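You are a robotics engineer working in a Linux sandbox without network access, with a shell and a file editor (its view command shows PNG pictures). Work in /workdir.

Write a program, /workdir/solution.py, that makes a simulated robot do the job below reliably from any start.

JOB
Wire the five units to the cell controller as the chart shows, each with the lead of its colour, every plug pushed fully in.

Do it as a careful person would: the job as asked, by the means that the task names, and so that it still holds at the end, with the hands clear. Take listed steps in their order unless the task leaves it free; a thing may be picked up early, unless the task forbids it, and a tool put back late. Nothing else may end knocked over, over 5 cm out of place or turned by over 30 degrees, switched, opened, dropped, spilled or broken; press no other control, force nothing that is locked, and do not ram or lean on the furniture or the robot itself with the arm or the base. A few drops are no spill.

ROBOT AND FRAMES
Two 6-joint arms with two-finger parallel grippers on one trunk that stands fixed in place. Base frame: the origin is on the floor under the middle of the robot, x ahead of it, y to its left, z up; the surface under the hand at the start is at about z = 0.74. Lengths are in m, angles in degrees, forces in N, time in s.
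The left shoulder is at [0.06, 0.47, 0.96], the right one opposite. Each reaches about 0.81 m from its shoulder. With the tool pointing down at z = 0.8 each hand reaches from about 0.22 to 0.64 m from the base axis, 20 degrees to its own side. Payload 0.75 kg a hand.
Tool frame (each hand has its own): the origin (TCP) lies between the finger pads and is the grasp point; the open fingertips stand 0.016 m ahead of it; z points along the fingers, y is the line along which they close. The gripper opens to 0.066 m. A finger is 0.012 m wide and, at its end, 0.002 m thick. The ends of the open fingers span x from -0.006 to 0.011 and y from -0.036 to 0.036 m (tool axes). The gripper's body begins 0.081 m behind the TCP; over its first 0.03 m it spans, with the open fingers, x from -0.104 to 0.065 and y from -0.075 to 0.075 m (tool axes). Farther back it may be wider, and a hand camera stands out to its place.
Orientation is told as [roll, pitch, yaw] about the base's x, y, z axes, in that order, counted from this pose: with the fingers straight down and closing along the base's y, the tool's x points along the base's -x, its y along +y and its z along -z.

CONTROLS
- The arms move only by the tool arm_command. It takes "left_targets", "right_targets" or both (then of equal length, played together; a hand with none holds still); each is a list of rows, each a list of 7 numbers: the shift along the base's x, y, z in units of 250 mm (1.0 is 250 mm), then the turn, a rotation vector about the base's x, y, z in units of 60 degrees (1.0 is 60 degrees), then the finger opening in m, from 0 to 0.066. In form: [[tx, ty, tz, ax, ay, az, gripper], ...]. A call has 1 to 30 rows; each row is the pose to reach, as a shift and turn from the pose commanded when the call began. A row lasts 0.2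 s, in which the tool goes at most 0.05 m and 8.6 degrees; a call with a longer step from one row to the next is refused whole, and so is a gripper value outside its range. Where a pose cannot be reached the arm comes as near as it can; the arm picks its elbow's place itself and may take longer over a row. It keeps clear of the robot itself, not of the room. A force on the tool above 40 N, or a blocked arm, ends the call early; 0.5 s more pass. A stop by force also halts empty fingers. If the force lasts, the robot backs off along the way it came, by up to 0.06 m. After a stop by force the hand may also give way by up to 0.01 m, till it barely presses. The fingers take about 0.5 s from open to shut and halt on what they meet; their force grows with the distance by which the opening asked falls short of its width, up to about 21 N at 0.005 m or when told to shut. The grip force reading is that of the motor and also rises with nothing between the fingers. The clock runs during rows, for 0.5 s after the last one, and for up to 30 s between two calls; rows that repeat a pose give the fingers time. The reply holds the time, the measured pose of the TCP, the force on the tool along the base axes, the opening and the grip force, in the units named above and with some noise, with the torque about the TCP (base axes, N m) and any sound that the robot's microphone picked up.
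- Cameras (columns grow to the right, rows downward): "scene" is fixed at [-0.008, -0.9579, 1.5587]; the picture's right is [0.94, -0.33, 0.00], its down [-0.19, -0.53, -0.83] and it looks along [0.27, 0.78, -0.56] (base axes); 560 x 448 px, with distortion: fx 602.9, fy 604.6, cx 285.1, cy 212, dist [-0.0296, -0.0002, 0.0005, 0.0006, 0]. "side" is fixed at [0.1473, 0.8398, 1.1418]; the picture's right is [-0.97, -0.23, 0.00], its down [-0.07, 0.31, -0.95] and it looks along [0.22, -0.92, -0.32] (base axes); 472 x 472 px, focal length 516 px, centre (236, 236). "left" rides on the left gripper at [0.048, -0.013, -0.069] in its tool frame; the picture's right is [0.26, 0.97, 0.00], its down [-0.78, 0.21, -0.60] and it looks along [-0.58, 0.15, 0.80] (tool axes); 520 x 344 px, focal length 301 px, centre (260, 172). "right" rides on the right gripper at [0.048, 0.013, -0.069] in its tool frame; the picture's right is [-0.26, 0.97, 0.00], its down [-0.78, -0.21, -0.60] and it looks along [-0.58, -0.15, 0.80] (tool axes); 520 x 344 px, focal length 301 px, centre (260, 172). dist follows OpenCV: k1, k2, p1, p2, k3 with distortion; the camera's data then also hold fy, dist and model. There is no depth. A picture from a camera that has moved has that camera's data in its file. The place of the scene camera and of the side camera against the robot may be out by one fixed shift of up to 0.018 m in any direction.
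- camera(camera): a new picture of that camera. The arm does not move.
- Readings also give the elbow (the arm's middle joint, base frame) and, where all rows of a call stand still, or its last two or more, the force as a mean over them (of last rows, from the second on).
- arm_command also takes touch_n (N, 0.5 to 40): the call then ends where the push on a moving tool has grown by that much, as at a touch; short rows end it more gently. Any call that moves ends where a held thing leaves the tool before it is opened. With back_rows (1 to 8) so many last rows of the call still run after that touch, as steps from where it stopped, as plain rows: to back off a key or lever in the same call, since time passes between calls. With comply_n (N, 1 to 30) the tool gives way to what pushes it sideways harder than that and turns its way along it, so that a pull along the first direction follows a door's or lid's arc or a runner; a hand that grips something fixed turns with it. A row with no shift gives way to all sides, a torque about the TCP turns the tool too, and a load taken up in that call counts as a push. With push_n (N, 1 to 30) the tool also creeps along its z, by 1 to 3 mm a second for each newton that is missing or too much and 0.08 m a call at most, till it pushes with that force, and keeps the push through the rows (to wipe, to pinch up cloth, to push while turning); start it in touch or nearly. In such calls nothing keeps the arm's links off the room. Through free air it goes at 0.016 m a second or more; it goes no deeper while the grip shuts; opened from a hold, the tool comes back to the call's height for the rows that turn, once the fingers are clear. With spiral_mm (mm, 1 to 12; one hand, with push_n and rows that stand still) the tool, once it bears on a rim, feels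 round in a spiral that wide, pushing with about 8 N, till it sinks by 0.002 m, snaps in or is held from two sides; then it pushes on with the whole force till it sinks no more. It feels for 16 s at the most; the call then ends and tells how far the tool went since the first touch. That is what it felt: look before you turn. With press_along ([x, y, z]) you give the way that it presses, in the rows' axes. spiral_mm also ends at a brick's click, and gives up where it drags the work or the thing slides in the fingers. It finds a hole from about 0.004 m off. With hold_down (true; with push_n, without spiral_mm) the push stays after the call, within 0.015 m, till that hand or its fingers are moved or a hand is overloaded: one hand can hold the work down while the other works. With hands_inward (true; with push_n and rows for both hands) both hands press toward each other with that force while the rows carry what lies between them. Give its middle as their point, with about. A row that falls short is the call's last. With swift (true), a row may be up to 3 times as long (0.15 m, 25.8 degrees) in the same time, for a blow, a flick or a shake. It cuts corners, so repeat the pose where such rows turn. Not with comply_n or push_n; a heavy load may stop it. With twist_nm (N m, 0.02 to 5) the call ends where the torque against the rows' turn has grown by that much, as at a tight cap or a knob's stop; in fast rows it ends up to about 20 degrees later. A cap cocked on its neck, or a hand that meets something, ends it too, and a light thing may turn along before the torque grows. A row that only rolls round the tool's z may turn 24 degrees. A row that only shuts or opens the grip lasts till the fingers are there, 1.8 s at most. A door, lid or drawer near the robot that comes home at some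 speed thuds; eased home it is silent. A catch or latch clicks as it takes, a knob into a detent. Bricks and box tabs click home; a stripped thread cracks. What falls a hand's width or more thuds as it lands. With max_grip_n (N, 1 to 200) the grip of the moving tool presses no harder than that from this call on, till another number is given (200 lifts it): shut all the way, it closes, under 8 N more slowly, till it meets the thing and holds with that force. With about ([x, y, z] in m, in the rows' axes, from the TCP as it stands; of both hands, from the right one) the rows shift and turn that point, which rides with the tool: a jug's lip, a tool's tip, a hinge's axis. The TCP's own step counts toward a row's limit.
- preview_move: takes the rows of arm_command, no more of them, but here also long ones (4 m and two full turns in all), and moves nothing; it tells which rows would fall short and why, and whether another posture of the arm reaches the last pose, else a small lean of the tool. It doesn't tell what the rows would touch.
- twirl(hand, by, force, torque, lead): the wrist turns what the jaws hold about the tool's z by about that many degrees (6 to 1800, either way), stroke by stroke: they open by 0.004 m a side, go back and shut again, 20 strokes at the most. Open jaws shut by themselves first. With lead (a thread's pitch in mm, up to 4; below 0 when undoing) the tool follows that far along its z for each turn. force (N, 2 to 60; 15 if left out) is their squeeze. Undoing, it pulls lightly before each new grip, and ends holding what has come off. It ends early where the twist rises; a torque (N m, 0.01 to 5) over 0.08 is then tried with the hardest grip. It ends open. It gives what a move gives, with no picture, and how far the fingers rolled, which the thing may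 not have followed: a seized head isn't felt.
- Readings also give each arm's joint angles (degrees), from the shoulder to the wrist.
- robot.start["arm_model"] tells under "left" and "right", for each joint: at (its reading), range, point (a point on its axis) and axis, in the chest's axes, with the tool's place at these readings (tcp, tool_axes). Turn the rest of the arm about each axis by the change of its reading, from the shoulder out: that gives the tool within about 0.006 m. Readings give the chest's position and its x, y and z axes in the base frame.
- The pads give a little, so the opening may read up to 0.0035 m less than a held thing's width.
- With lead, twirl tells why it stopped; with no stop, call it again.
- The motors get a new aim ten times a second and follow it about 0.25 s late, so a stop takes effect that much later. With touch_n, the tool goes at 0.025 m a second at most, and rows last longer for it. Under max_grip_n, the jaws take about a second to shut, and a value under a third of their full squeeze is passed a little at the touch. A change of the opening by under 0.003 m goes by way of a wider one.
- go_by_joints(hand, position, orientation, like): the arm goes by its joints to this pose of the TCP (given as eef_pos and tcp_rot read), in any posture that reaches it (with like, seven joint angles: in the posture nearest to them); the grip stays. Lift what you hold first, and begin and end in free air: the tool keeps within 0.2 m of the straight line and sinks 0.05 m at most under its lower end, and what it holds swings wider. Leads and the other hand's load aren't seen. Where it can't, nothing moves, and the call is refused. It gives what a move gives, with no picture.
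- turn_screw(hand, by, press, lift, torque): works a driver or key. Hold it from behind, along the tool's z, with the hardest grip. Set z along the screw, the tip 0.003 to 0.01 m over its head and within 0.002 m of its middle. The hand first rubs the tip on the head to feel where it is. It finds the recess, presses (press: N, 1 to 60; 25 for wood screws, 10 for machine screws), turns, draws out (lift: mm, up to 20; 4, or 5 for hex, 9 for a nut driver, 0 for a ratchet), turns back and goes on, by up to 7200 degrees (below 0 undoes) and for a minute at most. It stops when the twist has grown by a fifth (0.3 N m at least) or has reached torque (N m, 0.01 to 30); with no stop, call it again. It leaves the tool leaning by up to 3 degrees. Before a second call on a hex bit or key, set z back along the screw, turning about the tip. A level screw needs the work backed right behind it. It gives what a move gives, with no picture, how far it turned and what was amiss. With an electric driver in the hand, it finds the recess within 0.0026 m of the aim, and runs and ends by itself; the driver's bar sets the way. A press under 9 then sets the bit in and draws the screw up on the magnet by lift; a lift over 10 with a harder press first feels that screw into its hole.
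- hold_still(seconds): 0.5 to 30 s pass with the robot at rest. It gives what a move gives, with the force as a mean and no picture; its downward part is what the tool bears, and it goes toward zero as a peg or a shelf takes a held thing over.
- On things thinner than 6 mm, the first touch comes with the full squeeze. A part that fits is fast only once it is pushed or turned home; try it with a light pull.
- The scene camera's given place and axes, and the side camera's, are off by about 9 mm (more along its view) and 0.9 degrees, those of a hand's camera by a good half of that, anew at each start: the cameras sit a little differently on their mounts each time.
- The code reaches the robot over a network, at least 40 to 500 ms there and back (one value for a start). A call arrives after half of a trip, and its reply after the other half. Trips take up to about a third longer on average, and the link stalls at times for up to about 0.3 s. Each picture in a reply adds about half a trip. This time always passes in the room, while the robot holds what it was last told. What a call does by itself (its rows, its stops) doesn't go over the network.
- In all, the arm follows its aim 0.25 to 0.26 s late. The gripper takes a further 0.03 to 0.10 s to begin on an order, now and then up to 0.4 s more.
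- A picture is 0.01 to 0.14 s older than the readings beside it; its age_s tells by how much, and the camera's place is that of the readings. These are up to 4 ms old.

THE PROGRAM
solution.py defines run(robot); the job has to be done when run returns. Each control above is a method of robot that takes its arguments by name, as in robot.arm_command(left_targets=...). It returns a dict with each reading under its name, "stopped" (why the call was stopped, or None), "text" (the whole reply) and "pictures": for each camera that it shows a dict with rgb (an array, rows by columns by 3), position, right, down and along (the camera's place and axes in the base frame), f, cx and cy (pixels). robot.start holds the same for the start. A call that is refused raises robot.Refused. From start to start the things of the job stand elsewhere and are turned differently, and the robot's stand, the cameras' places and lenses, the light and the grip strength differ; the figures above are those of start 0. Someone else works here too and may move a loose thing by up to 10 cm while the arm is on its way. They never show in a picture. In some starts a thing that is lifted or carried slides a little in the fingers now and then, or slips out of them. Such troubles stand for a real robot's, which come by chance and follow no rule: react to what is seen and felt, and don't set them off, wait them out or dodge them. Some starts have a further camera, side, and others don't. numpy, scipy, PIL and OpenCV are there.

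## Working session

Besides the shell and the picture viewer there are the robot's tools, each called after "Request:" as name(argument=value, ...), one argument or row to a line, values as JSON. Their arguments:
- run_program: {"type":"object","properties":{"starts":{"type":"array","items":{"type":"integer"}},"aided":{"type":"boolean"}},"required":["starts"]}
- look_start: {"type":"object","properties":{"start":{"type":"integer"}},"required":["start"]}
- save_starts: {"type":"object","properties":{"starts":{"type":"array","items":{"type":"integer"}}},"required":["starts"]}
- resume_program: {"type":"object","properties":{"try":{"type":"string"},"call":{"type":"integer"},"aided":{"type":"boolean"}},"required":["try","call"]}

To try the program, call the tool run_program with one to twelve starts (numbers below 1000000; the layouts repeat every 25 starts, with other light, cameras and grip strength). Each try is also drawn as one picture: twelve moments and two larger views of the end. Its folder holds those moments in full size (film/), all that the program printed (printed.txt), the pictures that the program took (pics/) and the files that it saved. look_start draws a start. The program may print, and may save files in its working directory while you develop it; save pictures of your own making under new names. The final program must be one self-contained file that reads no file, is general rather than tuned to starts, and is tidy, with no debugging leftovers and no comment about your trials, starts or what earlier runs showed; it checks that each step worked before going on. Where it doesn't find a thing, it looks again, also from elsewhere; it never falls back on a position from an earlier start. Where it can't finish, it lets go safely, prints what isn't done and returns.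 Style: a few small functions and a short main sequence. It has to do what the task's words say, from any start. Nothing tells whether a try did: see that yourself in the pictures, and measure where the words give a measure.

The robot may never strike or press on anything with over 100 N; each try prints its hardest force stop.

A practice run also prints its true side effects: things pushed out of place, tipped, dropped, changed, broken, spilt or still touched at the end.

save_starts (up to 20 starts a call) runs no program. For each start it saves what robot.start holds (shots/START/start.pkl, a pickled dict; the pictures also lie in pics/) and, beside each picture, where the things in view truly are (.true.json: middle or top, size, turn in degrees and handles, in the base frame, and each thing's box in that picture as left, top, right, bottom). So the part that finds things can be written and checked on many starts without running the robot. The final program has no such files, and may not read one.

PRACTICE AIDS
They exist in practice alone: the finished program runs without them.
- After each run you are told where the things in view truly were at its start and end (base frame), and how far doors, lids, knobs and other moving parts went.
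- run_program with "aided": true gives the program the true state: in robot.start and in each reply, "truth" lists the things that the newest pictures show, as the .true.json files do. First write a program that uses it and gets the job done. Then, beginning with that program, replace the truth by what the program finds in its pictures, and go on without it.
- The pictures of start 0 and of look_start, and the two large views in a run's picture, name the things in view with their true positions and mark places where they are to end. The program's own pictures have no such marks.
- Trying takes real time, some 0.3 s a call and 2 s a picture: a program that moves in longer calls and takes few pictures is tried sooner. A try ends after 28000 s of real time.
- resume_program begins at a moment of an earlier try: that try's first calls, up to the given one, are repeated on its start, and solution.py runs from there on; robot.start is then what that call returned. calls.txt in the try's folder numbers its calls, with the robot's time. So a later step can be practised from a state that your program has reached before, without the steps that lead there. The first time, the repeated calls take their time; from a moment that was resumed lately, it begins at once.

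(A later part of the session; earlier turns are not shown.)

```bash
cd /workdir && wc -l src/*.py && cat src/a_geom.py src/b_view.py src/c_plug.py
```

```text
  124 src/a_geom.py
  289 src/b_view.py
  202 src/c_plug.py
   59 src/d_chart.py
  186 src/e_arm.py
  171 src/f_plan.py
  639 src/g_job.py
 1670 total
"""Wire five units to the cell controller as the chart shows.

All places are in the bench frame: its origin lies on the table under the middle
of the controller's front face, x points into that face, y to the left and z up.
Each arm learns where it stands in that frame from its own hand camera.
"""
from contextlib import suppress
from copy import copy
from functools import lru_cache
from itertools import pairwise, permutations, product

import cv2
import numpy as np
from numpy.linalg import inv, norm
from scipy.ndimage import gaussian_filter1d
from scipy.spatial import KDTree
from scipy.spatial.transform import Rotation

MM = 0.001
DEG = np.pi / 180

# The equipment: middle and half width of each box, and the sockets from left to right.
UNITS = {"SUPPLY": 0.320, "STOP": 0.215, "DOOR": -0.200, "LAMP": -0.275, "HORN": -0.350}
PORTS = {"24 V": 0.125, "IN 1": 0.075, "IN 2": 0.025,
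         "OUT 1": -0.025, "OUT 2": -0.075, "OUT 3": -0.125}
SOCKETS = {**UNITS, **PORTS}
ON_DARK = {*PORTS, "STOP"}
BOXES = [(0.320, 0.0446), (0.215, 0.0323), (0.0, 0.1493),
         (-0.200, 0.0323), (-0.275, 0.0323), (-0.350, 0.0323)]
BOX_FOOT, BOX_TOP, BOX_FRONT, BOX_BACK = 0.0054, 0.0731, 0.0012, 0.0698
SOCKET_HEIGHT, HOLE_RADIUS, RING_RADIUS = 0.0417, 0.0033, 0.0074

# A plug, in its own frame: x points along the pin.
PLUG_HALF, PLUG_ROUNDING = 0.0075, 0.0033
PIN_TIP, PLUG_FRONT, PLUG_REAR, BOOT_END = 0.024, 0.014, -0.0151, -0.024
PIN_LENGTH = PIN_TIP - PLUG_FRONT
# The sheen on its rim makes a black plug look this much smaller.
BLACK_SIZE = np.diag([0.985, 0.97, 0.97, 1])

# A finger's outline from the hand camera, in the tool frame and from its pad outward.
FINGER = np.array([[17.9, 21.2, -30], [8.4, 1.85, 16], [7.5, 0, 16],
                   [-1.3, -0.1, 15.8], [-21.9, 5.6, -40]]) * MM

COLOURS = {"red": (1, -0.8, -0.2), "yellow": (0.3, 0.7, -1), "green": (-0.9, 1, -0.1),
           "blue": (-0.2, -0.8, 1), "black": (-1 / 3, -1 / 3, -1 / 3)}
HUES = {"red": 0, "yellow": 45, "green": 140, "blue": 220}


class Trouble(Exception):
    """A step did not work."""


# A fit to a picture that shows nothing of its model ends in one of the other errors.
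FAULTS = (Trouble, ValueError, IndexError, cv2.error)


# ---------------------------------------------------------------- geometry

def pose(place=(0, 0, 0), turn=(0, 0, 0)):
    """The 4 x 4 pose with this place and this rotation vector."""
    matrix = np.eye(4)
    matrix[:3, :3] = cv2.Rodrigues(np.array(turn, float))[0]
    matrix[:3, 3] = place
    return matrix


def flat_pose(x, y, z, yaw):
    return pose((x, y, z), (0, 0, yaw))


def yaw_of(frame):
    return np.arctan2(frame[1, 0], frame[0, 0])


def apply(frame, points):
    return np.asarray(points) @ frame[:3, :3].T + frame[:3, 3]


def gap(goal, start):
    """Shift and rotation vector that lead from one pose to another."""
    turn = Rotation.from_matrix(goal[:3, :3] @ start[:3, :3].T).as_rotvec()
    return np.r_[goal[:3, 3] - start[:3, 3], turn]


def shifted(frame, step):
    """The pose moved by a shift and turned about its own origin, along the outer axes."""
    moved = pose(frame[:3, 3] + step[:3], step[3:] if len(step) > 3 else (0, 0, 0))
    moved[:3, :3] = moved[:3, :3] @ frame[:3, :3]
    return moved


def circle(x, radius, count=16):
    angles = np.linspace(0, 2 * np.pi, count, endpoint=False)
    return np.c_[np.full(count, x), radius * np.cos(angles), radius * np.sin(angles)]


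def line_marks(start, end, count):
    """Points along a line, each with the line's direction."""
    start, end = np.array(start), np.array(end)
    points = start + np.linspace(0.1, 0.9, count)[:, None] * (end - start)
    return np.c_[points, np.tile((end - start) / norm(end - start), (count, 1))]


def block(xs, ys, zs):
    return np.stack(np.meshgrid(xs, ys, zs, indexing="ij"), -1).reshape(-1, 3)


def plug_parts():
    """Points on the rounded body and on the boot of a plug."""
    ball = np.vstack([circle(np.sin(a), np.cos(a), 12) for a in np.linspace(-1.5, 1.5, 9) + 0.02])
    core = np.where(ball > 0, (PLUG_FRONT, PLUG_HALF, PLUG_HALF), (PLUG_REAR, -PLUG_HALF, -PLUG_HALF))
    body = core + PLUG_ROUNDING * (ball - np.where(ball > 0, 1, -1))
    return body, np.vstack([circle(PLUG_REAR, 0.0044), circle(BOOT_END, 0.0029)])


PLUG_PARTS = plug_parts()
PLUG_AND_TAIL = np.vstack([PLUG_PARTS[0], block(np.arange(-0.06, -0.02, 0.004), [0], [0])])
ON_TOP = block(np.linspace(-0.012, 0.011, 12), np.linspace(-0.005, 0.005, 6), [PLUG_HALF])
BESIDE = block(np.linspace(-0.015, -0.003, 7), [-0.0095, 0.0095], np.linspace(-0.006, 0.002, 5))
FAR_DOUBT = (0.004, 0.004, 0.0005, DEG, DEG, 8 * DEG)
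LYING_DOUBT = (0.002, 0.002, 0.0005, DEG, DEG, 3 * DEG)
TILTED_DOUBT = (0.002, 0.002, 0.0012, 8 * DEG, 5 * DEG, 4 * DEG)
HELD_DOUBT = (0.0015, 0.0007, 0.0015, 1.5 * DEG, 3 * DEG, 1.5 * DEG)
SEATED_DOUBT = (0.005, 0.0005, 0.0005, 10 * DEG, 2 * DEG, 2 * DEG)


# ---------------------------------------------------------------- pictures

class View:
    """A hand camera's picture, with the camera's pose in the bench frame."""

    def __init__(self, picture, white):
        self.rgb = (picture["rgb"] / white).astype(np.float32)
        self.hue, saturation, self.bright = cv2.split(
            cv2.cvtColor(cv2.GaussianBlur(self.rgb, (0, 0), 0.8), cv2.COLOR_RGB2HSV))
        self.tint = saturation * self.bright / (self.bright + 0.1)
        self.focal = picture["f"]
        self.centre = np.array([picture["cx"], picture["cy"]]) - 0.5
        self.clear = np.ones(self.rgb.shape[:2], np.float32)
        self.camera = np.eye(4)
        self.seen = []

    def pixels(self, points, frame=None):
        """Where points show; frame leads from their frame to the camera's."""
        local = apply(inv(self.camera) if frame is None else frame, points)
        return local[..., :2] / np.maximum(local[..., 2:], 0.005) * self.focal + self.centre

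    def matrix(self):
        """The 3 x 4 matrix that projects points of the bench frame."""
        return np.c_[np.diag([self.focal, self.focal, 1])[:, :2], np.r_[self.centre, 1]] @ inv(self.camera)[:3]

    def normals(self, marks, frame):
        points, along = marks[:, :3], marks[:, 3:]
        step = self.pixels(points + 1e-4 * along, frame) - self.pixels(points, frame)
        return step[:, ::-1] * (1, -1) / (norm(step, axis=1)[:, None] + 1e-9)

    def tone(self, colour):
        """An image that is high on a lead of this colour, evened out for shade."""
        return self.rgb @ np.float32(COLOURS[colour]) / (cv2.blur(self.bright, (31, 31)) + 0.15)

    @lru_cache(maxsize=10)
    def likeness(self, colour):
        """How much each pixel looks like a lead of this colour, from 0 to 1."""
        size = int(0.04 * self.focal / max(self.camera[2, 3], 0.09))
        if colour == "black":
            around = cv2.morphologyEx(self.bright, cv2.MORPH_CLOSE, np.ones((size, size), np.uint8))
            return ramp(self.bright / (around + 0.02), 0.72, 0.52) * ramp(self.tint, 0.3, 0.2)
        chroma = self.tint * (self.bright + 0.1) * (abs((self.hue - HUES[colour] + 180) % 360 - 180) < 26)
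        peak = cv2.dilate(chroma, np.ones((size // 4, size // 4), np.uint8))
        return ramp(chroma / (peak + 0.01), 0.3, 0.55) * ramp(self.tint, 0.12, 0.22)

    def others(self, colour, among=COLOURS):
        """How much each pixel looks like a lead of another colour."""
        images = [self.likeness(name) for name in among if name != colour]
        return np.max(images, 0) * (ramp(self.tint, 0.22, 0.3) if colour == "black" else 1)

    @lru_cache(maxsize=2)
    def covered(self, colour):
        """Where other coloured leads show, also where their colour blends with this one."""
        own, others, patch = self.likeness(colour), self.others(colour, HUES), np.ones((7, 7))
        blend = cv2.morphologyEx(np.maximum(own, others), cv2.MORPH_CLOSE, patch) - own
        return np.maximum(others, np.minimum(blend, cv2.dilate(others, patch, iterations=2)))


def camera_pose(picture):
    axes = np.transpose([picture[key] for key in ("right", "down", "along")])
    return pose(picture["position"], Rotation.from_matrix(axes).as_rotvec())


def ramp(values, low, high):
    return np.clip((values - low) / (high - low), 0, 1)


def sample(image, pixels):
    """Values of an image at pixels; zero outside it."""
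    grid = np.clip(pixels, -1e4, 1e4).astype(np.float32).reshape(len(pixels), -1, 2)
    values = cv2.remap(image, grid, None, cv2.INTER_LINEAR)
    return values.reshape(pixels.shape[:-1] + image.shape[2:])


def paint(image, pixels, value, margin=0):
    """Fill the convex hull of these pixels."""
    hull = cv2.convexHull(np.round(np.clip(pixels, -3000, 3000) * 8).astype(np.int32))
    cv2.fillConvexPoly(image, hull, value, shift=3)
    if margin:
        cv2.polylines(image, [hull], True, value, 2 * margin, shift=3)


def edge_offsets(view, image, pixels, normals, reach, falling):
    """Distance along each normal to the strongest edge, and how far to trust it."""
    steps = np.arange(-reach - 1.5, reach + 1.6, 0.5)
    line = pixels[:, None] + normals[:, None] * steps[:, None]
    slope = gaussian_filter1d(sample(image, line), 1.5, axis=1, order=1)
    strength = -slope if falling else norm(slope, axis=2)
    strength = strength * (sample(view.clear, line) > 0.99)
    before, top, after = strength[:, :-2], strength[:, 1:-1], strength[:, 2:]
    peaks = top * (top >= before) * (top >= after) * (np.minimum(before, after) > 0)
    best = (peaks * (1 - 0.4 * (steps[1:-1] / (reach + 0.5)) ** 2)).argmax(1)
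    before, top, after = (values[np.arange(len(best)), best] for values in (before, peaks, after))
    offsets = steps[best + 1] + 0.25 * (before - after) / np.minimum(before - 2 * top + after, -1e-6)
    return np.where(top > 0, offsets, 0), ramp(top, 0.008, 0.028)


def refine(view, frame_of, state, prior, cover, matches):
    """Robust least squares: move the state till model points lie on what was matched to them.

    matches holds the points, and for each a direction in the picture, the matched
    distance along it, a weight and the miss (pixels) beyond which it counts little.
    """
    points, normals, distances, weights, scale = matches

    def misses(x):
        return (view.pixels(points, frame_of(x)) * normals).sum(1) - distances

    miss, stiffness = misses(state), inv(cover)
    slopes = np.array([misses(state + 1e-6 * d) - miss for d in np.eye(len(state))]).T / 1e-6
    step = np.zeros(len(state))
    for widen in (4, 2, 1, 1):
        trust = weights / (1 + ((miss + slopes @ step) / (scale * widen)) ** 2) ** 2
        known = stiffness + slopes.T @ (slopes * trust[:, None])
        step = -np.linalg.solve(known, slopes.T @ (trust * miss) + stiffness @ (state - prior))
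    return state + step, inv(known), trust


def fit_edges(view, image, outline, frame_of, state, prior, cover, reaches):
    """Fit a model's outline to a picture's edges; gives state, covariance and each point's fit."""
    for reach in reaches:
        frame = frame_of(state)
        points, normals, weights = outline(frame)
        pixels = view.pixels(points, frame)
        offsets, found = edge_offsets(view, image, pixels, normals, reach, image.ndim == 2)
        distances = (pixels * normals).sum(1) + offsets
        matches = (points, normals, distances, weights * found, 0.4 + reach / 3)
        state, left, trust = refine(view, frame_of, state, prior, cover, matches)
    return state, left, np.sqrt(trust / weights)[sample(view.clear, pixels) > 0.99]


def best_guess(score, state, spread, rounds=5, count=300):
    """Random search around a state, narrowing in on the highest score."""
    random = np.random.default_rng(0)
    state, spread = np.array(state, float), np.array(spread, float)
    for _ in range(rounds):
        tries = np.vstack([state, state + spread * random.uniform(-1, 1, (count, len(state)))])
        scores = [score(x) for x in tries]
        state, spread = tries[np.argmax(scores)], spread / 2
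    return state, max(scores)


def contrast(view, image, points, outward, frame, step):
    """How much higher the image is just inside an outline than just outside it."""
    sides = view.pixels(points, frame) + step * outward * np.array([-1, 1])[:, None, None]
    inside, outside = sample(image, sides)
    return (np.clip(inside - outside, -0.5, 0.5) * sample(view.clear, sides).min(0)).mean()


# ---------------------------------------------------------------- fingers

def finger_points(opening):
    return [(FINGER + (0, opening / 2, 0)) * (1, side, 1) for side in (1, -1)]


def fit_mount(view, mount, opening):
    """Correct the camera's pose on the hand by the outline of the open fingers."""
    marks = []
    for points, order in zip(finger_points(opening), (-1, 1)):
        for index, count in ((0, 16), (2, 6), (3, 16)):
            marks.append(line_marks(*points[index:index + 2][::order], count))
    marks = np.vstack(marks)
    dark = -np.log(view.rgb.mean(2) + 0.15)
    blurred = cv2.GaussianBlur(dark, (0, 0), 2.5)
    outward = view.normals(marks, inv(mount))

    def frame_of(x):
        return inv(shifted(mount, x))

    shift = best_guess(lambda x: contrast(view, blurred, marks[:, :3], outward, frame_of(x), 5),
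                       np.zeros(3), [0.016] * 3, count=1000)[0]
    state, _, fit = fit_edges(
        view, -view.rgb.mean(2), lambda frame: (marks[:, :3], view.normals(marks, frame), 1.0), frame_of,
        np.r_[shift, 0, 0, 0], np.zeros(6), np.diag([0.008] * 3 + [0.3 * DEG] * 3) ** 2, (6, 4, 2, 2))
    return shifted(mount, state), fit.mean()


def hide_fingers(view, mount, opening):
    for points, side in zip(finger_points(opening), (1, -1)):
        root = np.array([[0.024, 0.010, -0.045], [0.03, 0.05, -0.045], [-0.03, 0.008, -0.06], [-0.03, 0.05, -0.06]])
        root = (root + (0, opening / 2, 0)) * (1, side, 1)
        paint(view.clear, view.pixels(points, inv(mount)), 0, 2)
        paint(view.clear, view.pixels(np.vstack([points[[0, 4]], root]), inv(mount)), 0, 2)


# ---------------------------------------------------------------- equipment

def socket_place(name):
    return np.array([0, SOCKETS[name], SOCKET_HEIGHT])


def equipment_marks(sockets, eye):
    """Points on the rings of these sockets and on the boxes' edges, with weights."""
    marks, weights = [], []
    for name in sockets:
        for x, radius in ((-0.0003, HOLE_RADIUS), (0, RING_RADIUS)):
            ring = circle(x, radius)
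            marks.append(np.c_[ring + socket_place(name), np.cross((1, 0, 0), ring) / radius])
            weights += [1.0 if radius == HOLE_RADIUS or name in ON_DARK else 0.2] * len(ring)
    for middle, half in BOXES:
        left, right, count = middle + half, middle - half, int(half / 0.005)
        lines = [((x, left, BOX_TOP), (x, right, BOX_TOP), count) for x in (BOX_FRONT, BOX_BACK)]
        lines += [((BOX_FRONT, y, BOX_FOOT), (BOX_FRONT, y, BOX_TOP), 6) for y in (left, right)]
        lines += [((BOX_FRONT, y, BOX_TOP), (BOX_BACK, y, BOX_TOP), 6) for y in (left, right)]
        marks += [line_marks(*line) for line in lines]
    marks = np.vstack(marks)
    weights = np.r_[weights, np.full(len(marks) - len(weights), 0.3)]
    shown = (marks[:, 0] < 0.005) | (eye[2] > BOX_TOP + 0.03)
    return marks[shown], weights[shown]


def socket_pattern(view, name, cell, half):
    """A socket's dark hole and bright ring on a grid, blurred as in this picture; and the disc that counts."""
    radius = np.hypot(*np.mgrid[-2 * half:2 * half + 1, -2 * half:2 * half + 1]) * cell
    edges = np.repeat([HOLE_RADIUS, RING_RADIUS], 2) + np.tile([-0.0003, 0.0003], 2)
    pattern = np.float32(np.interp(radius, edges, [0, 1, 1, 0.15 if name in ON_DARK else 0.7]))
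    steps = view.pixels(socket_place(name) + cell * np.eye(3)[1:]) - view.pixels(socket_place(name))
    blur = 0.7 / np.maximum(norm(steps, axis=1), 0.09)
    pattern = cv2.GaussianBlur(pattern, (0, 0), sigmaX=blur[1], sigmaY=blur[0])[half:-half, half:-half]
    disc = np.float32(radius[half:-half, half:-half] < 0.0068)
    return (pattern - pattern[disc > 0].mean()) * disc, disc


def find_socket(view, name, reach):
    """The pixel of a socket's middle, looked for within reach (m) of its expected place."""
    cell, half = 0.0005, 14
    steps = np.arange(-half - int(reach / cell), half + int(reach / cell) + 1) * cell
    pixels = view.pixels(socket_place(name) + block([0], steps, steps)).reshape(len(steps), -1, 2)
    pattern, disc = socket_pattern(view, name, cell, half)
    patch = sample(view.rgb.min(2), pixels)
    total, squares, clear = (cv2.matchTemplate(image, disc, cv2.TM_CCORR) for image in
                             (patch, patch ** 2, sample(view.clear, pixels)))
    spread = np.sqrt(np.maximum(squares - total ** 2 / disc.sum(), 0.05 ** 2 * disc.sum()))
    match = cv2.matchTemplate(patch, pattern, cv2.TM_CCORR) / spread / norm(pattern)
    match *= clear > 0.93 * disc.sum()
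    row, column = np.unravel_index(match.argmax(), match.shape)
    return pixels[row + half, column + half] if match.max() > 0.84 else None


def guess_bench(view):
    """Rough x, y and yaw of the equipment in the frame of the view's camera pose."""
    dark, yellow = ramp(view.bright, 0.62, 0.42) * ramp(view.tint, 0.3, 0.2), view.likeness("yellow")
    maps = np.dstack([dark, yellow, 1 - np.maximum(dark, yellow)]) - 0.5
    maps = cv2.GaussianBlur(maps * view.clear[..., None], (0, 0), 2)
    ys = np.arange(-0.38, 0.37, 0.01)
    top = block([0.01, 0.03, 0.055], ys, [BOX_TOP])
    points = np.vstack([top, block([0], ys, [0.015, 0.028]), block([-0.012, 0.13], ys, [0])])
    kind = np.where(abs(points[:, 1]) < 0.15, 0, np.where(abs(points[:, 1] - UNITS["STOP"]) < 0.033, 1, 2))
    kind[points[:, 2] == 0] = 2
    wanted = np.eye(3)[kind] * (1, 3, 0.5)

    def score(x):
        return (sample(maps, view.pixels(apply(flat_pose(x[0], x[1], 0, x[2]), points))) * wanted).sum()

    return best_guess(score, np.zeros(3), (0.09, 0.16, 7 * DEG), count=1500)[0]


def fit_equipment(view, camera_of, state, cover, sockets):
    """Update an arm's calibration by the sockets and boxes in its picture."""
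    def frame_of(x):
        return inv(camera_of(x))

    prior, view.camera = state, camera_of(state)
    tries = np.random.default_rng(0).multivariate_normal(state, cover, 30)
    frames = [view.camera @ frame_of(x) for x in tries]
    found, sure = {}, []
    for name in sockets:
        place = socket_place(name)
        doubt = np.std([apply(frame, place) for frame in frames], 0).max()
        pixel = find_socket(view, name, np.clip(4 * doubt, 0.008, 0.02))
        if pixel is not None:
            found[name] = pixel
        elif doubt < 0.0012:
            sure.append(name)
    view.seen = list(found)
    if found:
        points = np.repeat([socket_place(name) for name in found], 2, 0)
        matches = (points, np.tile(np.eye(2), (len(found), 1)), np.ravel(list(found.values())), 1.0, 8)
        for _ in range(3):
            state = refine(view, frame_of, state, prior, cover, matches)[0]
    if found or sure or view.camera[2, 3] > 0.2:
        marks, weights = equipment_marks(view.seen + sure, view.camera[:3, 3])
        state, cover, _ = fit_edges(
            view, view.rgb, lambda frame: (marks[:, :3], view.normals(marks, frame), weights),
            frame_of, state, prior, cover, (4, 3, 2, 2))
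    view.camera = camera_of(state)
    return state, cover


# ---------------------------------------------------------------- plugs

# Rolls and dips (degrees) at which a plug may rest on the table.
SLANTS = [(15, 0), (-15, 0), (35, 0), (-35, 0)] + [(roll, dip) for dip in (22, 40, 58) for roll in (0, 30, -30)]


def plug_outline(view, frame):
    """Points on a plug's outline as the camera sees it, their outward normals and weights."""
    hulls = [cv2.convexHull(np.float32(view.pixels(part, frame)), returnPoints=False)[:, 0] for part in PLUG_PARTS]
    points, normals = [], []
    for index, part in enumerate(PLUG_PARTS):
        corners = part[np.r_[hulls[index], hulls[index][0]]]
        pixels = view.pixels(corners, frame)
        lengths = np.r_[0, np.cumsum(norm(np.diff(pixels, axis=0), axis=1))]
        other = np.float32(view.pixels(PLUG_PARTS[1 - index][hulls[1 - index]], frame))
        for length in np.linspace(0, lengths[-1], (64, 24)[index], endpoint=False):
            k = np.searchsorted(lengths, length, "right") - 1
            share = (length - lengths[k]) / (lengths[k + 1] - lengths[k])
            along = (pixels[k + 1] - pixels[k]) / (lengths[k + 1] - lengths[k])
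            point = corners[k] + share * (corners[k + 1] - corners[k])
            covered = cv2.pointPolygonTest(other, tuple(map(float, view.pixels(point, frame))), True) > -1
            if not covered and point[0] > BOOT_END + 0.001:
                points.append(point)
                normals.append((along[1], -along[0]))
    points = np.array(points)
    return points, np.array(normals), np.where(points[:, 0] < PLUG_REAR, 0.5, 1.0)


def hide_plug(view, plug):
    for part in PLUG_PARTS:
        paint(view.clear, view.pixels(apply(plug, part)), 0, 3)


def fit_plug(view, colour, guess, doubt):
    """A plug's pose from its outline near a guess, and the share of the outline that fits.

    doubt tells how far the guess may be off, along and about the plug's own axes.
    """
    size = BLACK_SIZE if colour == "black" else np.eye(4)

    def frame_of(x):
        return inv(view.camera) @ guess @ pose(x[:3], x[3:]) @ size

    state, _, fit = fit_edges(
        view, view.tone(colour), lambda frame: plug_outline(view, frame), frame_of,
        np.zeros(6), np.zeros(6), np.diag(np.square(doubt)), (4, 3, 2, 2))
    return guess @ pose(state[:3], state[3:]), fit.sum() / max(len(fit), 30)


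def track_plug(view, colour, guess, doubt, spread):
    """As fit_plug, but it also searches within spread, in case the plug has moved."""
    frame = inv(view.camera) @ guess
    points, outward, _ = plug_outline(view, frame)
    step = np.clip(0.0012 * view.focal / norm(frame[:3, 3]), 2, 4)
    image = cv2.GaussianBlur(view.tone(colour), (0, 0), step / 2)
    x = best_guess(lambda x: contrast(view, image, points, outward, frame @ pose(x[:3], x[3:]), step),
                   np.zeros(6), spread, count=250)[0]
    near, far = (fit_plug(view, colour, start, doubt) for start in (guess, guess @ pose(x[:3], x[3:])))
    return far if far[1] > near[1] + 0.06 else near


def without_others(view, colour):
    """The same picture with the other coloured leads marked as not clear."""
    view = copy(view)
    view.clear = view.clear * (cv2.dilate(view.covered(colour), np.ones((3, 3))) < 0.5)
    return view


def resting(plug, roll, dip):
    """The pose of a plug at this place that touches the table, rolled about its pin and nose down by dip."""
    plug = levelled(plug) @ pose(turn=(0, dip, 0)) @ pose(turn=(roll, 0, 0))
    corners = np.vstack([block([PLUG_REAR, PLUG_FRONT], *[[-PLUG_HALF, PLUG_HALF]] * 2), circle(PIN_TIP, 0.002)])
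    return shifted(plug, (0, 0, -apply(plug, corners)[:, 2].min()))


def track_lying(view, colour, guess, reach):
    """As track_plug, for a plug on the table: its lead may hold it aslant, and other leads may cross it."""
    view = without_others(view, colour)
    spread = (reach, reach, 0, 0, 0, 20 * reach)
    best = track_plug(view, colour, levelled(guess), LYING_DOUBT, spread)
    for roll, dip in np.radians(SLANTS):
        if best[1] < (0.62 if dip else 0.75):
            plug = track_plug(view, colour, resting(guess, roll, dip), LYING_DOUBT, spread)[0]
            plug, fit = fit_plug(view, colour, plug, TILTED_DOUBT)
            best = max(best, (plug, fit - (0.12 if dip else 0.05)), key=lambda item: item[1])
    return best


def leads_at(view, colour, plug, points):
    """How much another lead shows at each of these points of a plug's frame."""
    return sample(view.others(colour) * cv2.erode(view.clear, np.ones((7, 7))), view.pixels(apply(plug, points)))


def follow_lead(view, colour, plug, count):
    """Poses every 6 mm along a lying plug's lead, heading toward the plug, and how plainly it shows at each."""
    image = np.maximum(view.likeness(colour) * view.clear, 0.4 * np.maximum(view.covered(colour), 1 - view.clear))
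    point, heading, frames, scores = apply(plug, (PLUG_REAR, 0, -0.003)), yaw_of(plug), [], []
    for index in range(count):
        turns = np.radians(np.arange(-40, 41, 5) if index else [0])
        ways = -np.c_[np.cos(heading + turns), np.sin(heading + turns), 0 * turns]
        along = sample(image, view.pixels(point + ways[:, None] * np.arange(0.004, 0.017, 0.002)[:, None])).mean(1)
        best = (along - 0.3 * turns ** 2).argmax()
        if along[best] < 0.3 or point[0] > -0.012:
            break
        point, heading = point + 0.006 * ways[best], heading + turns[best]
        frames.append(flat_pose(*point[:2], PLUG_HALF, heading))
        scores.append(along[best])
    return frames, scores


def twist_of(view, *leads):
    """The half turns that two lying leads, each given as (colour, plug), make about each other.

    Each crossing counts 1 or -1, by the way in which the upper lead passes over the lower.
    """
    paths = [np.array([spot[:3, 3] for spot in (plug, *follow_lead(view, colour, plug, 74)[0])]) - (0, 0, 0.003)
             for colour, plug in leads]
    colours = np.array([np.median(sample(view.rgb, view.pixels(path)), 0) for path in paths])
    twist = 0
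    for (a, b), (c, d) in product(*map(pairwise, paths)):
        turn = np.cross(b - a, d - c)[2]
        shares = np.cross(c - a, [d - c, b - a])[:, 2] / (turn + 1e-12)
        if shares.min() >= 0 and shares.max() < 1:
            misses = norm(sample(view.rgb, view.pixels([a + shares[0] * (b - a)])) - colours, axis=1)
            twist += np.sign(turn * (misses[1] - misses[0]))
    return twist


def end_for_end(plug):
    return plug @ flat_pose(PLUG_FRONT + PLUG_REAR, 0, 0, np.pi)


def right_way_round(view, colour, plug):
    """Whether a lying plug's lead leaves it at the rear, as far as the picture tells."""
    rear, front = (sum(follow_lead(view, colour, way, 6)[1]) for way in (plug, end_for_end(plug)))
    return front < rear + 1.4


def lying_plugs(view, colour, least):
    """The plugs of a colour that lie on the table in this view and score more than least, as (pose, score)."""
    signs = (np.maximum(2 * view.likeness(colour), 1.2 * view.covered(colour)) - 1) * view.clear
    xs, ys, eye = np.arange(-0.4, 0.05, MM), np.arange(-0.56, 0.56, MM), view.camera[:3, 3]
    ground = view.matrix() @ np.array([[0, MM, xs[0]], [MM, 0, ys[0]], [0, 0, PLUG_HALF], [0, 0, 1]])
    plan = cv2.warpPerspective(signs, ground, (len(ys), len(xs)), flags=cv2.WARP_INVERSE_MAP | cv2.INTER_LINEAR)
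    plan[eye[0] + (xs - eye[0]) * eye[2] / (eye[2] - PLUG_HALF) > -0.003] = 0
    blobs = cv2.blur(plan, (11, 11)) - 0.7 * np.maximum(cv2.blur(plan, (61, 61)) + 0.3, 0)
    blobs[-50:] = blobs[:50] = blobs[:, -50:] = blobs[:, :50] = -1
    plugs = []
    for _ in range(4):
        row, column = np.unravel_index(blobs.argmax(), blobs.shape)
        if blobs[row, column] < least:
            break
        patch = plan[row - 50:row + 51, column - 50:column + 51]
        plug, score = match_plug(view, patch, np.array([xs[row], ys[column], PLUG_HALF]))
        cv2.circle(blobs, (int(column), int(row)), 14, -1, -1)
        whole = sample(view.clear, view.pixels(apply(plug, block([-0.03, -0.015, 0, 0.018], [-0.01, 0, 0.01], [0]))))
        if score > least and whole.mean() > 0.8 and all(norm(gap(plug, other)[:3]) > 0.013 for other, _ in plugs):
            plug = plug if right_way_round(view, colour, plug) else end_for_end(plug)
            plug, fit = track_plug(without_others(view, colour), colour, plug, FAR_DOUBT, (0.006, 0, 0, 0, 0, 0))
            plugs.append((levelled(plug), min(score, fit - 0.08)))
    return [(plug, score) for plug, score in plugs if score > least]


def levelled(plug):
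    return flat_pose(*plug[:2, 3], PLUG_HALF, yaw_of(plug))


def dip_of(plug):
    return np.arcsin(-plug[2, 0])


def upright(plug):
    """A lying plug's pose as the fingers take it: not rolled, and level unless it hangs nose down."""
    frame = shifted(levelled(plug), (0, 0, max(plug[2, 3] - PLUG_HALF - 0.001, 0)))
    return frame @ pose(turn=(0, dip_of(plug) * (dip_of(plug) > 15 * DEG), 0))


def match_plug(view, patch, middle):
    """The best pose of a plug in a patch of a plan view of the table, and its score."""
    eye, best = view.camera[:3, 3], (None, -np.inf)
    lead = np.vstack([circle(BOOT_END, 0.002), circle(BOOT_END - 0.008, 0.002)])
    for yaw in np.arange(0, 360, 7.5) * DEG:
        shape = np.zeros((71, 71), np.float32)
        for part in (*PLUG_PARTS, lead):
            rays = apply(flat_pose(*middle, yaw), part) - eye
            flat = eye + rays * (middle[2] - eye[2]) / rays[:, 2:] - middle
            paint(shape, flat[:, 1::-1] / MM + 35, 1)
        rim = cv2.dilate(shape, np.ones((9, 9))) - shape
        scores = cv2.matchTemplate(patch, (shape - 0.3 * rim) / (shape + 0.3 * rim).sum(), cv2.TM_CCORR)
        if scores.max() > best[1]:
            row, column = np.unravel_index(scores.argmax(), scores.shape)
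            best = flat_pose(*middle + np.array([row - 15, column - 15, 0]) * MM, yaw), scores.max()
    return best


def lead_points(view, colour):
    """Points on the table, in front of the equipment, that have a lead's colour."""
    points = block(np.arange(-0.35, -0.01, 0.003), np.arange(-0.45, 0.45, 0.003), [0.003])
    pixels = view.pixels(points).reshape(-1, 300, 2)
    return points[sample(view.likeness(colour) * view.clear, pixels).ravel() > 0.4]
```

```bash
cd /workdir && cat src/e_arm.py src/f_plan.py
```

```text
# ---------------------------------------------------------------- arms

JOINTS = [0, 1, 3, 4, 5, 6]
FINGERS_DOWN = pose(turn=(0, np.pi, 0))
# Half the width of the band in which a joint's friction holds it against its motor.
FRICTION = np.array([0.12, 1.08, 0.3, 0.15, 0.2, 0.03]) * DEG
EASY_JOINTS = np.radians([45, 30, 80, 0, 60, 45])
STIFFNESS = np.array([200, 130, 400, 50, 130, 10])
# An arm's calibration: the bench's x, y, z and yaw, six joint offsets, the hand's shift and turn.
FIRST_GUESS = np.r_[0.52, 0, 0.74, 0, np.zeros(12)]
FIRST_DOUBT = np.r_[0.012, 0.012, 0.003, 3 * DEG, np.array([1, 1, 1, 2.5, 2, 2.5]) * DEG, [0.002] * 3, [0.5 * DEG] * 3]
DRIFT_PER_METRE = np.r_[np.zeros(4), [0.2 * DEG] * 6, [0.002] * 3, [0.5 * DEG] * 3]


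class Arm:
    """One arm with its hand camera."""

    def __init__(self, robot, name, sounds):
        start, model = robot.start, robot.start["arm_model"][name]
        self.robot, self.name, self.sounds = robot, name, sounds
        self.side = 1 if name == "left" else -1
        chest = np.array(start["chest position"])
        self.zero = np.radians(model["at"])[JOINTS]
        self.range = np.radians(model["range"])[JOINTS]
        self.pivots = np.array(model["point"])[JOINTS] + chest
        self.axes = np.array(model["axis"])[JOINTS]
        self.axes /= norm(self.axes, axis=1)[:, None]
        self.rest = pose(model["tcp"] + chest, Rotation.from_matrix(np.transpose(model["tool_axes"])).as_rotvec())
        self.state, self.cover = FIRST_GUESS.copy(), np.diag(FIRST_DOUBT ** 2)
        self.read(start)
        self.command, self.slack = self.chain(self.joints)[0], np.zeros(6)
        self.opening = self.width
        picture = start["pictures"][name]
        self.white = np.median(picture["rgb"][:70, 150:370].reshape(-1, 3), 0)
        self.given_mount = inv(self.command) @ camera_pose(picture)
        self.mount = fit_mount(View(picture, self.white), self.given_mount, self.width)[0]
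        self.looked_from, self.held = self.tool(), None

    def chain(self, joints):
        """The tool's pose in the base frame by the arm's model, and its Jacobian."""
        frame, axes, pivots = np.eye(4), [], []
        for axis, pivot, angle in zip(self.axes, self.pivots, joints - self.zero):
            axes.append(frame[:3, :3] @ axis)
            pivots.append(apply(frame, pivot))
            turn = pose(turn=axis * angle)
            turn[:3, 3] = pivot - turn[:3, :3] @ pivot
            frame = frame @ turn
        frame = frame @ self.rest
        return frame, np.c_[np.cross(axes, frame[:3, 3] - pivots), axes].T

    def solve(self, goal, joints):
        """Joint angles near the given ones at which the model gives this pose; and the miss."""
        weights = np.array([1, 1, 1, 0.2, 0.2, 0.2])
        for _ in range(40):
            frame, jacobian = self.chain(joints)
            miss, jacobian = gap(goal, frame) * weights, jacobian * weights[:, None]
            step = np.linalg.solve(jacobian.T @ jacobian + 1e-4 * np.eye(6), jacobian.T @ miss)
            joints = np.clip(joints + step / max(1, abs(step).max() / 0.3), *self.range.T)
            if norm(miss) < 2e-5:
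                break
        return joints, norm(miss)

    def tool(self, state=None):
        """The tool's true pose in the bench frame."""
        x = self.state if state is None else state
        return inv(flat_pose(*x[:4])) @ self.chain(self.joints + x[4:10])[0] @ pose(x[10:13], x[13:])

    def joints_for(self, goal, near):
        x = self.state
        joints, miss = self.solve(flat_pose(*x[:4]) @ goal @ inv(pose(x[10:13], x[13:])), near + x[4:10])
        return joints - x[4:10], miss

    def strain(self, goal):
        """How awkward a pose is for the arm: stretched, or with a straight wrist. Infinite if out of reach."""
        joints, miss = self.joints_for(goal, EASY_JOINTS)
        elbow, roll, wrist = np.degrees(joints[2:5])
        if miss > 0.001 or elbow < 38 or wrist < 12:
            return np.inf
        return (max(65 - elbow, 0) / 15) ** 2 + (max(30 - wrist, 0) / 10) ** 2 + (roll / 90) ** 4

    def way_round(self, start, end):
        """For a long turn of the wrist, a pose halfway that keeps it within its range; else none."""
        joints = self.joints_for(end, EASY_JOINTS)[0]
        if abs(joints - self.joints)[-1] < 120 * DEG:
            return []
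        middle = inv(flat_pose(*self.state[:4])) @ self.chain((joints + self.joints) / 2)[0]
        middle[:3, 3] = (start[:3, 3] + end[:3, 3]) / 2
        return [middle]

    def in_base(self, frame):
        """Where the origin of a pose lies in the base frame."""
        return apply(flat_pose(*self.state[:4]), frame[:3, 3])

    def stretch(self, frame):
        """A quick estimate of the strain, by the distance from the shoulder."""
        return (max(norm((self.in_base(frame) - self.pivots[1])[:2]) - 0.56, 0) / 0.05) ** 2

    def read(self, reply):
        turn = Rotation.from_euler("xyz", reply[self.name + "_tcp_rot"], degrees=True).as_rotvec()
        reading = pose(reply[self.name + "_eef_pos"], turn) @ FINGERS_DOWN
        self.joints = self.solve(reading, np.radians(reply[self.name + "_joint angles"])[JOINTS])[0]
        self.width, self.force = reply[self.name + "_width"], np.array(reply[self.name + "_force"])

    def call(self, control, **arguments):
        """Use one of the robot's controls, and note what was heard."""
        try:
            reply = control(**arguments)
        except self.robot.Refused as refusal:
            raise Trouble(refusal) from refusal
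        self.sounds += str(reply.get("heard") or "").replace(",", " ").split()
        return reply

    def send(self, commands, **options):
        """Play a list of commanded poses; False if the robot stopped early."""
        rows, last = [], self.command
        for command in commands:
            step = gap(command, last)
            parts = int(max(norm(step[:3]) / 0.048, norm(step[3:]) / (8.2 * DEG))) + 1
            rows += [shifted(last, step * (k + 1) / parts) for k in range(parts)]
            last = command
        while rows:
            batch, rows = rows[:30], rows[30:]
            steps = [gap(row, self.command) / ([0.25] * 3 + [60 * DEG] * 3) for row in batch]
            targets = [[*map(float, step), float(self.opening)] for step in steps]
            reply = self.call(self.robot.arm_command, **{self.name + "_targets": targets}, **options)
            self.read(reply)
            self.command = batch[-1]
            if reply["stopped"]:
                self.command = self.chain(self.joints)[0]
                return False
        return True

    def move(self, *goals, pace=0.025, push=None):
        """Go through these poses on straight lines, leading each joint by its friction.

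        In contact, push is the force toward the equipment that the joints are also led by.
        """
        path, last = [self.joints], self.tool()
        for goal in goals:
            step = gap(goal, last)
            parts = int(max(norm(step[:3]) / pace, norm(step[3:]) / (6 * DEG))) + 1
            for k in range(parts):
                path.append(self.joints_for(shifted(last, step * (k + 1) / parts), path[-1])[0])
            last = goal
        ways = np.clip(np.diff(path, axis=0) * parts / (0.06 * DEG), -1, 1)
        aims = path[1:] + self.slack + ways * FRICTION
        if push:
            aims += push * self.chain(path[-1])[1][0] / STIFFNESS
        done = self.send([self.chain(aim)[0] for aim in aims] + [self.chain(aims[-1])[0]])
        if done and push is None:
            lead, went = aims[-1] - self.joints, self.joints - path[0]
            sliding = (abs(went) > 0.1 * DEG) & (abs(ways[-1]) == 1)
            slack = np.where(sliding, lead - ways[-1] * FRICTION, np.clip(self.slack, lead - FRICTION, lead + FRICTION))
            self.slack = self.slack + (slack - self.slack) * (1 if norm(went) > 8 * DEG else 0.7)
        return done

    def grip(self, opening, force=200):
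        self.opening = opening
        self.send([self.command] * 2, max_grip_n=force)

    def view(self):
        """A new picture, with the fingers and what they hold marked as not clear."""
        picture = self.call(self.robot.camera, camera=self.name)["pictures"][self.name]
        self.joints = self.solve(camera_pose(picture) @ inv(self.given_mount), self.joints)[0]
        view = View(picture, self.white)
        view.camera = self.tool() @ self.mount
        hide_fingers(view, self.mount, self.width)
        if self.held is not None:
            hide_plug(view, self.tool() @ self.held)
        return view

    def show_plugs(self, view):
        """The same picture with only the fingers marked as not clear."""
        view.clear[:] = 1
        hide_fingers(view, self.mount, self.width)
        return view

    def locate(self, view, sockets):
        """Update the calibration by the boxes and these free sockets in a new picture."""
        step = gap(self.tool(), self.looked_from)
        self.cover = self.cover + np.diag(DRIFT_PER_METRE ** 2) * (0.01 + norm(step[:3]) + 0.2 * norm(step[3:]))
        self.state, self.cover = fit_equipment(
            view, lambda x: self.tool(x) @ self.mount, self.state, self.cover, sockets)
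        self.looked_from = self.tool()


# ---------------------------------------------------------------- planning

SNUG, PINCH, NARROW, OPEN, WIDE = 0.0175, 0.02, 0.026, 0.032, 0.066
PITCHES = np.array([17, 24, 30, 36]) * DEG
ROLLS = np.array([0, 10, -10, 20, -20, 30, -30]) * DEG
STEEP_PITCHES = np.array([-22, -10, 0, 10]) * DEG
EASY_PITCH, TOO_HARD = 24 * DEG, 8
# Down at the table, a hand's camera has to stay so far ahead in the base frame to clear the robot's body.
BODY_FRONT = 0.23
EQUIPMENT = [((0, -0.39, 0), (0.3, 0.37, BOX_TOP)), ((0.012, -0.39, 0), (0.3, 0.37, 0.1))]
CLEAR_OF_PLUG = pose((0.008, 0, -0.035))


def grasp(pitch):
    """The tool's pose in a lying plug's frame, leaning back from the pin by pitch."""
    tool = pose(turn=(0, -pitch, 0)) @ FINGERS_DOWN
    tips = apply(tool, FINGER[[1, 3]])
    return shifted(tool, np.array([0.003 - tips[:, 0].mean(), 0, 0.0018 - PLUG_HALF - tips[:, 2].min()]))


def seat(socket, roll=0.0, depth=PIN_LENGTH):
    """The pose of a plug whose pin is so deep in a socket."""
    return pose(socket_place(socket) + (depth - PIN_TIP, 0, 0), (roll, 0, 0))


def tip_in(socket, plug):
    """Where a plug's tip is from the mouth of a socket: its depth, and its miss to the left and up."""
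    return apply(plug, (PIN_TIP, 0, 0)) - socket_place(socket)


def room_of(socket):
    """The box that a plug in this socket takes up."""
    return socket_place(socket) - (0.045, 0.008, 0.008), socket_place(socket) + 0.008


def hand_points():
    """Points on the open fingers and on the underside of the gripper's body."""
    points = [block(np.linspace(-0.104, 0.065, 5), np.linspace(-0.075, 0.075, 5), [-0.081])]
    for back in np.linspace(0, 0.096, 13):
        xs, ys = (-0.0013 - 0.37 * back, 0.0084 + 0.21 * back), OPEN / 2 + np.array([0, 0.002 + 0.42 * back])
        points.append(block(xs, np.r_[ys, ys.mean(), -ys, -ys.mean()], [0.016 - back]))
    return np.vstack(points)


def clearance(tool, boxes):
    """The least distance of the open hand from these boxes."""
    points = apply(tool, hand_points())
    return min(np.maximum(low - points, points - high).max(1).min() for low, high in boxes)


def pick_cost(arm, plug, pitch, filled):
    tool = plug @ grasp(pitch)
    room = clearance(tool, EQUIPMENT + [room_of(socket) for socket in filled])
    if room < 0.003:
        return np.inf
    behind = BODY_FRONT - arm.in_base(tool @ CLEAR_OF_PLUG @ arm.mount)[0]
    tight = (max(0.007 - room, 0) / 0.003) ** 2 + (max(behind + 0.01, 0) / 0.008) ** 2
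    return arm.strain(tool) + tight + ((pitch - EASY_PITCH) / (15 * DEG)) ** 2


def best_roll(arm, socket, pitch):
    """The easiest roll about the pin for plugging in, as (cost, roll)."""
    return min((arm.strain(seat(socket, roll) @ grasp(pitch)) + (roll / (25 * DEG)) ** 2, roll) for roll in ROLLS)


def aimed(arm, eye, target, above):
    """The tool's pose with its camera at eye (base frame), seeing the target so far above the picture's middle."""
    eye = apply(inv(flat_pose(*arm.state[:4])), np.multiply(eye, (1, arm.side, 1)))
    along = (target - eye) / norm(target - eye)
    down = np.cross(along, (0, 1, 0)) / np.hypot(along[0], along[2])
    turn = Rotation.from_matrix(np.c_[np.cross(down, along), down, along]).as_rotvec()
    return pose(eye, turn) @ pose(turn=(-above, 0, 0)) @ inv(arm.mount)


# ---------------------------------------------------------------- order of work
#
# A carried plug takes its lead over all the leads that it passes. Two leads
# that have each passed over the other are hooked, and pull each other out.

LONGEST_SPAN, STOP_X = 0.33, -0.17


def lane_cost(plug, socket):
    """How badly a lying plug would be covered by a plug in this socket and by its lead."""
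    x, y = plug[0, 3], plug[1, 3] - SOCKETS[socket]
    under_lead = min(max((0.035 - abs(y)) / 0.023, 0), 1) * min(max((x + 0.18) / 0.08, 0), 1)
    under_plug = x - 0.015 * plug[0, 0] > -0.066 and abs(y - 0.015 * plug[1, 0]) < 0.046
    return 2 * under_lead + 6 * under_plug


def places_of(wiring, plugs):
    """The y of the plug for each socket, given those that still lie on the table."""
    return {name: plugs[name][1, 3] if name in plugs else SOCKETS[name] for name in wiring}


def passed(places, socket, y):
    """The sockets whose plugs are passed when this socket's plug is carried sideways to y."""
    low, high = sorted((places[socket], y))
    return [name for name, place in places.items() if low < place < high]


def next_move(wiring, order, plugs, moved):
    """The socket whose plug is moved next, and the y near which it is laid down; None to plug it in.

    plugs holds the lying plug for each empty socket, and moved lists those that were put aside so far.
    """
    places = places_of(wiring, plugs)
    way = {name: abs(places[name] - SOCKETS[name]) for name in wiring}
    mate = {name: other for name in wiring for other in wiring if other != name and wiring[other] == wiring[name]}
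    colour = min((wiring[name] for name in plugs), key=order.index)
    own = [name for name in plugs if wiring[name] == colour]

    def stop(name):
        """Just past the socket of the lead's other plug, and past any plug there that has to come the other way."""
        side = np.sign(SOCKETS[name] - SOCKETS[mate[name]])
        past = [side * places[other] + 0.03 for other in plugs if name in own and other not in own
                and side * (places[other] - SOCKETS[other]) > 0 and abs(places[other] - SOCKETS[mate[name]]) < 0.11]
        return side * max([side * SOCKETS[mate[name]] + 0.06] + past)

    def trails(name):
        return mate[name] in plugs and mate[name] in passed(places, name, SOCKETS[name])

    def drags(name):
        return mate[name] in plugs and abs(SOCKETS[name] - places[mate[name]]) > LONGEST_SPAN

    def free(name):
        crossed = passed(places, name, SOCKETS[name])
        crossed += passed(places, mate[name], stop(mate[name])) if trails(name) else []
        return way[name] < 0.2 and not drags(name) and all(way[other] < 0.1 for other in set(crossed) - {mate[name]})

    def step(socket, waiting):
        for name, needed in ((mate[socket], trails(socket)), (socket, drags(socket))):
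            if needed and moved.count(name) < 3:
                return name, stop(name)
        for name in (name for name in plugs if name != socket):
            covered = lane_cost(plugs[name], socket) > 1 + 2 * moved.count(name)
            in_line = name not in own and abs(places[name] - SOCKETS[socket]) < 0.02
            if (covered or in_line) and name not in waiting and (name in own or free(name)):
                return step(name, waiting + [socket])
            if covered:
                return name, places[name]
        return socket, None

    def rank(name):
        return trails(name), drags(name), way[name]

    # Plugs that this lead would cover go in first, if their own way is short and free.
    ys = [y for name in own for y in (places[name], SOCKETS[name])]
    early = [name for name in plugs if name not in own and min(ys) - 0.03 < places[name] < max(ys) + 0.03]
    return step(min([*filter(free, early)] or own, key=rank), [])


def tangle(wiring, order, plugs, moved=(), first=()):
    """How badly the leads get hooked, and how many stops they need, after the first moves and then in this order."""
    lying, moved, first, over, cost = dict(plugs), list(moved), list(first), set(), 0
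    while lying:
        socket, stop = first.pop(0) if first else next_move(wiring, order, lying, moved)
        places, colour, y = places_of(wiring, lying), wiring[socket], SOCKETS[socket] if stop is None else stop
        over |= {(colour, wiring[name]) for name in passed(places, socket, y)}
        cost += abs(y - places[socket]) * sum((other, colour) in over for upper, other in over if upper == colour)
        del lying[socket]
        if stop is not None:
            lying[socket] = flat_pose(STOP_X, stop, PLUG_HALF, 0)
            moved.append(socket)
    return cost + 0.1 * len(moved)


def lead_order(wiring, plugs):
    return min(permutations(COLOURS), key=lambda order: tangle(wiring, order, plugs))
```

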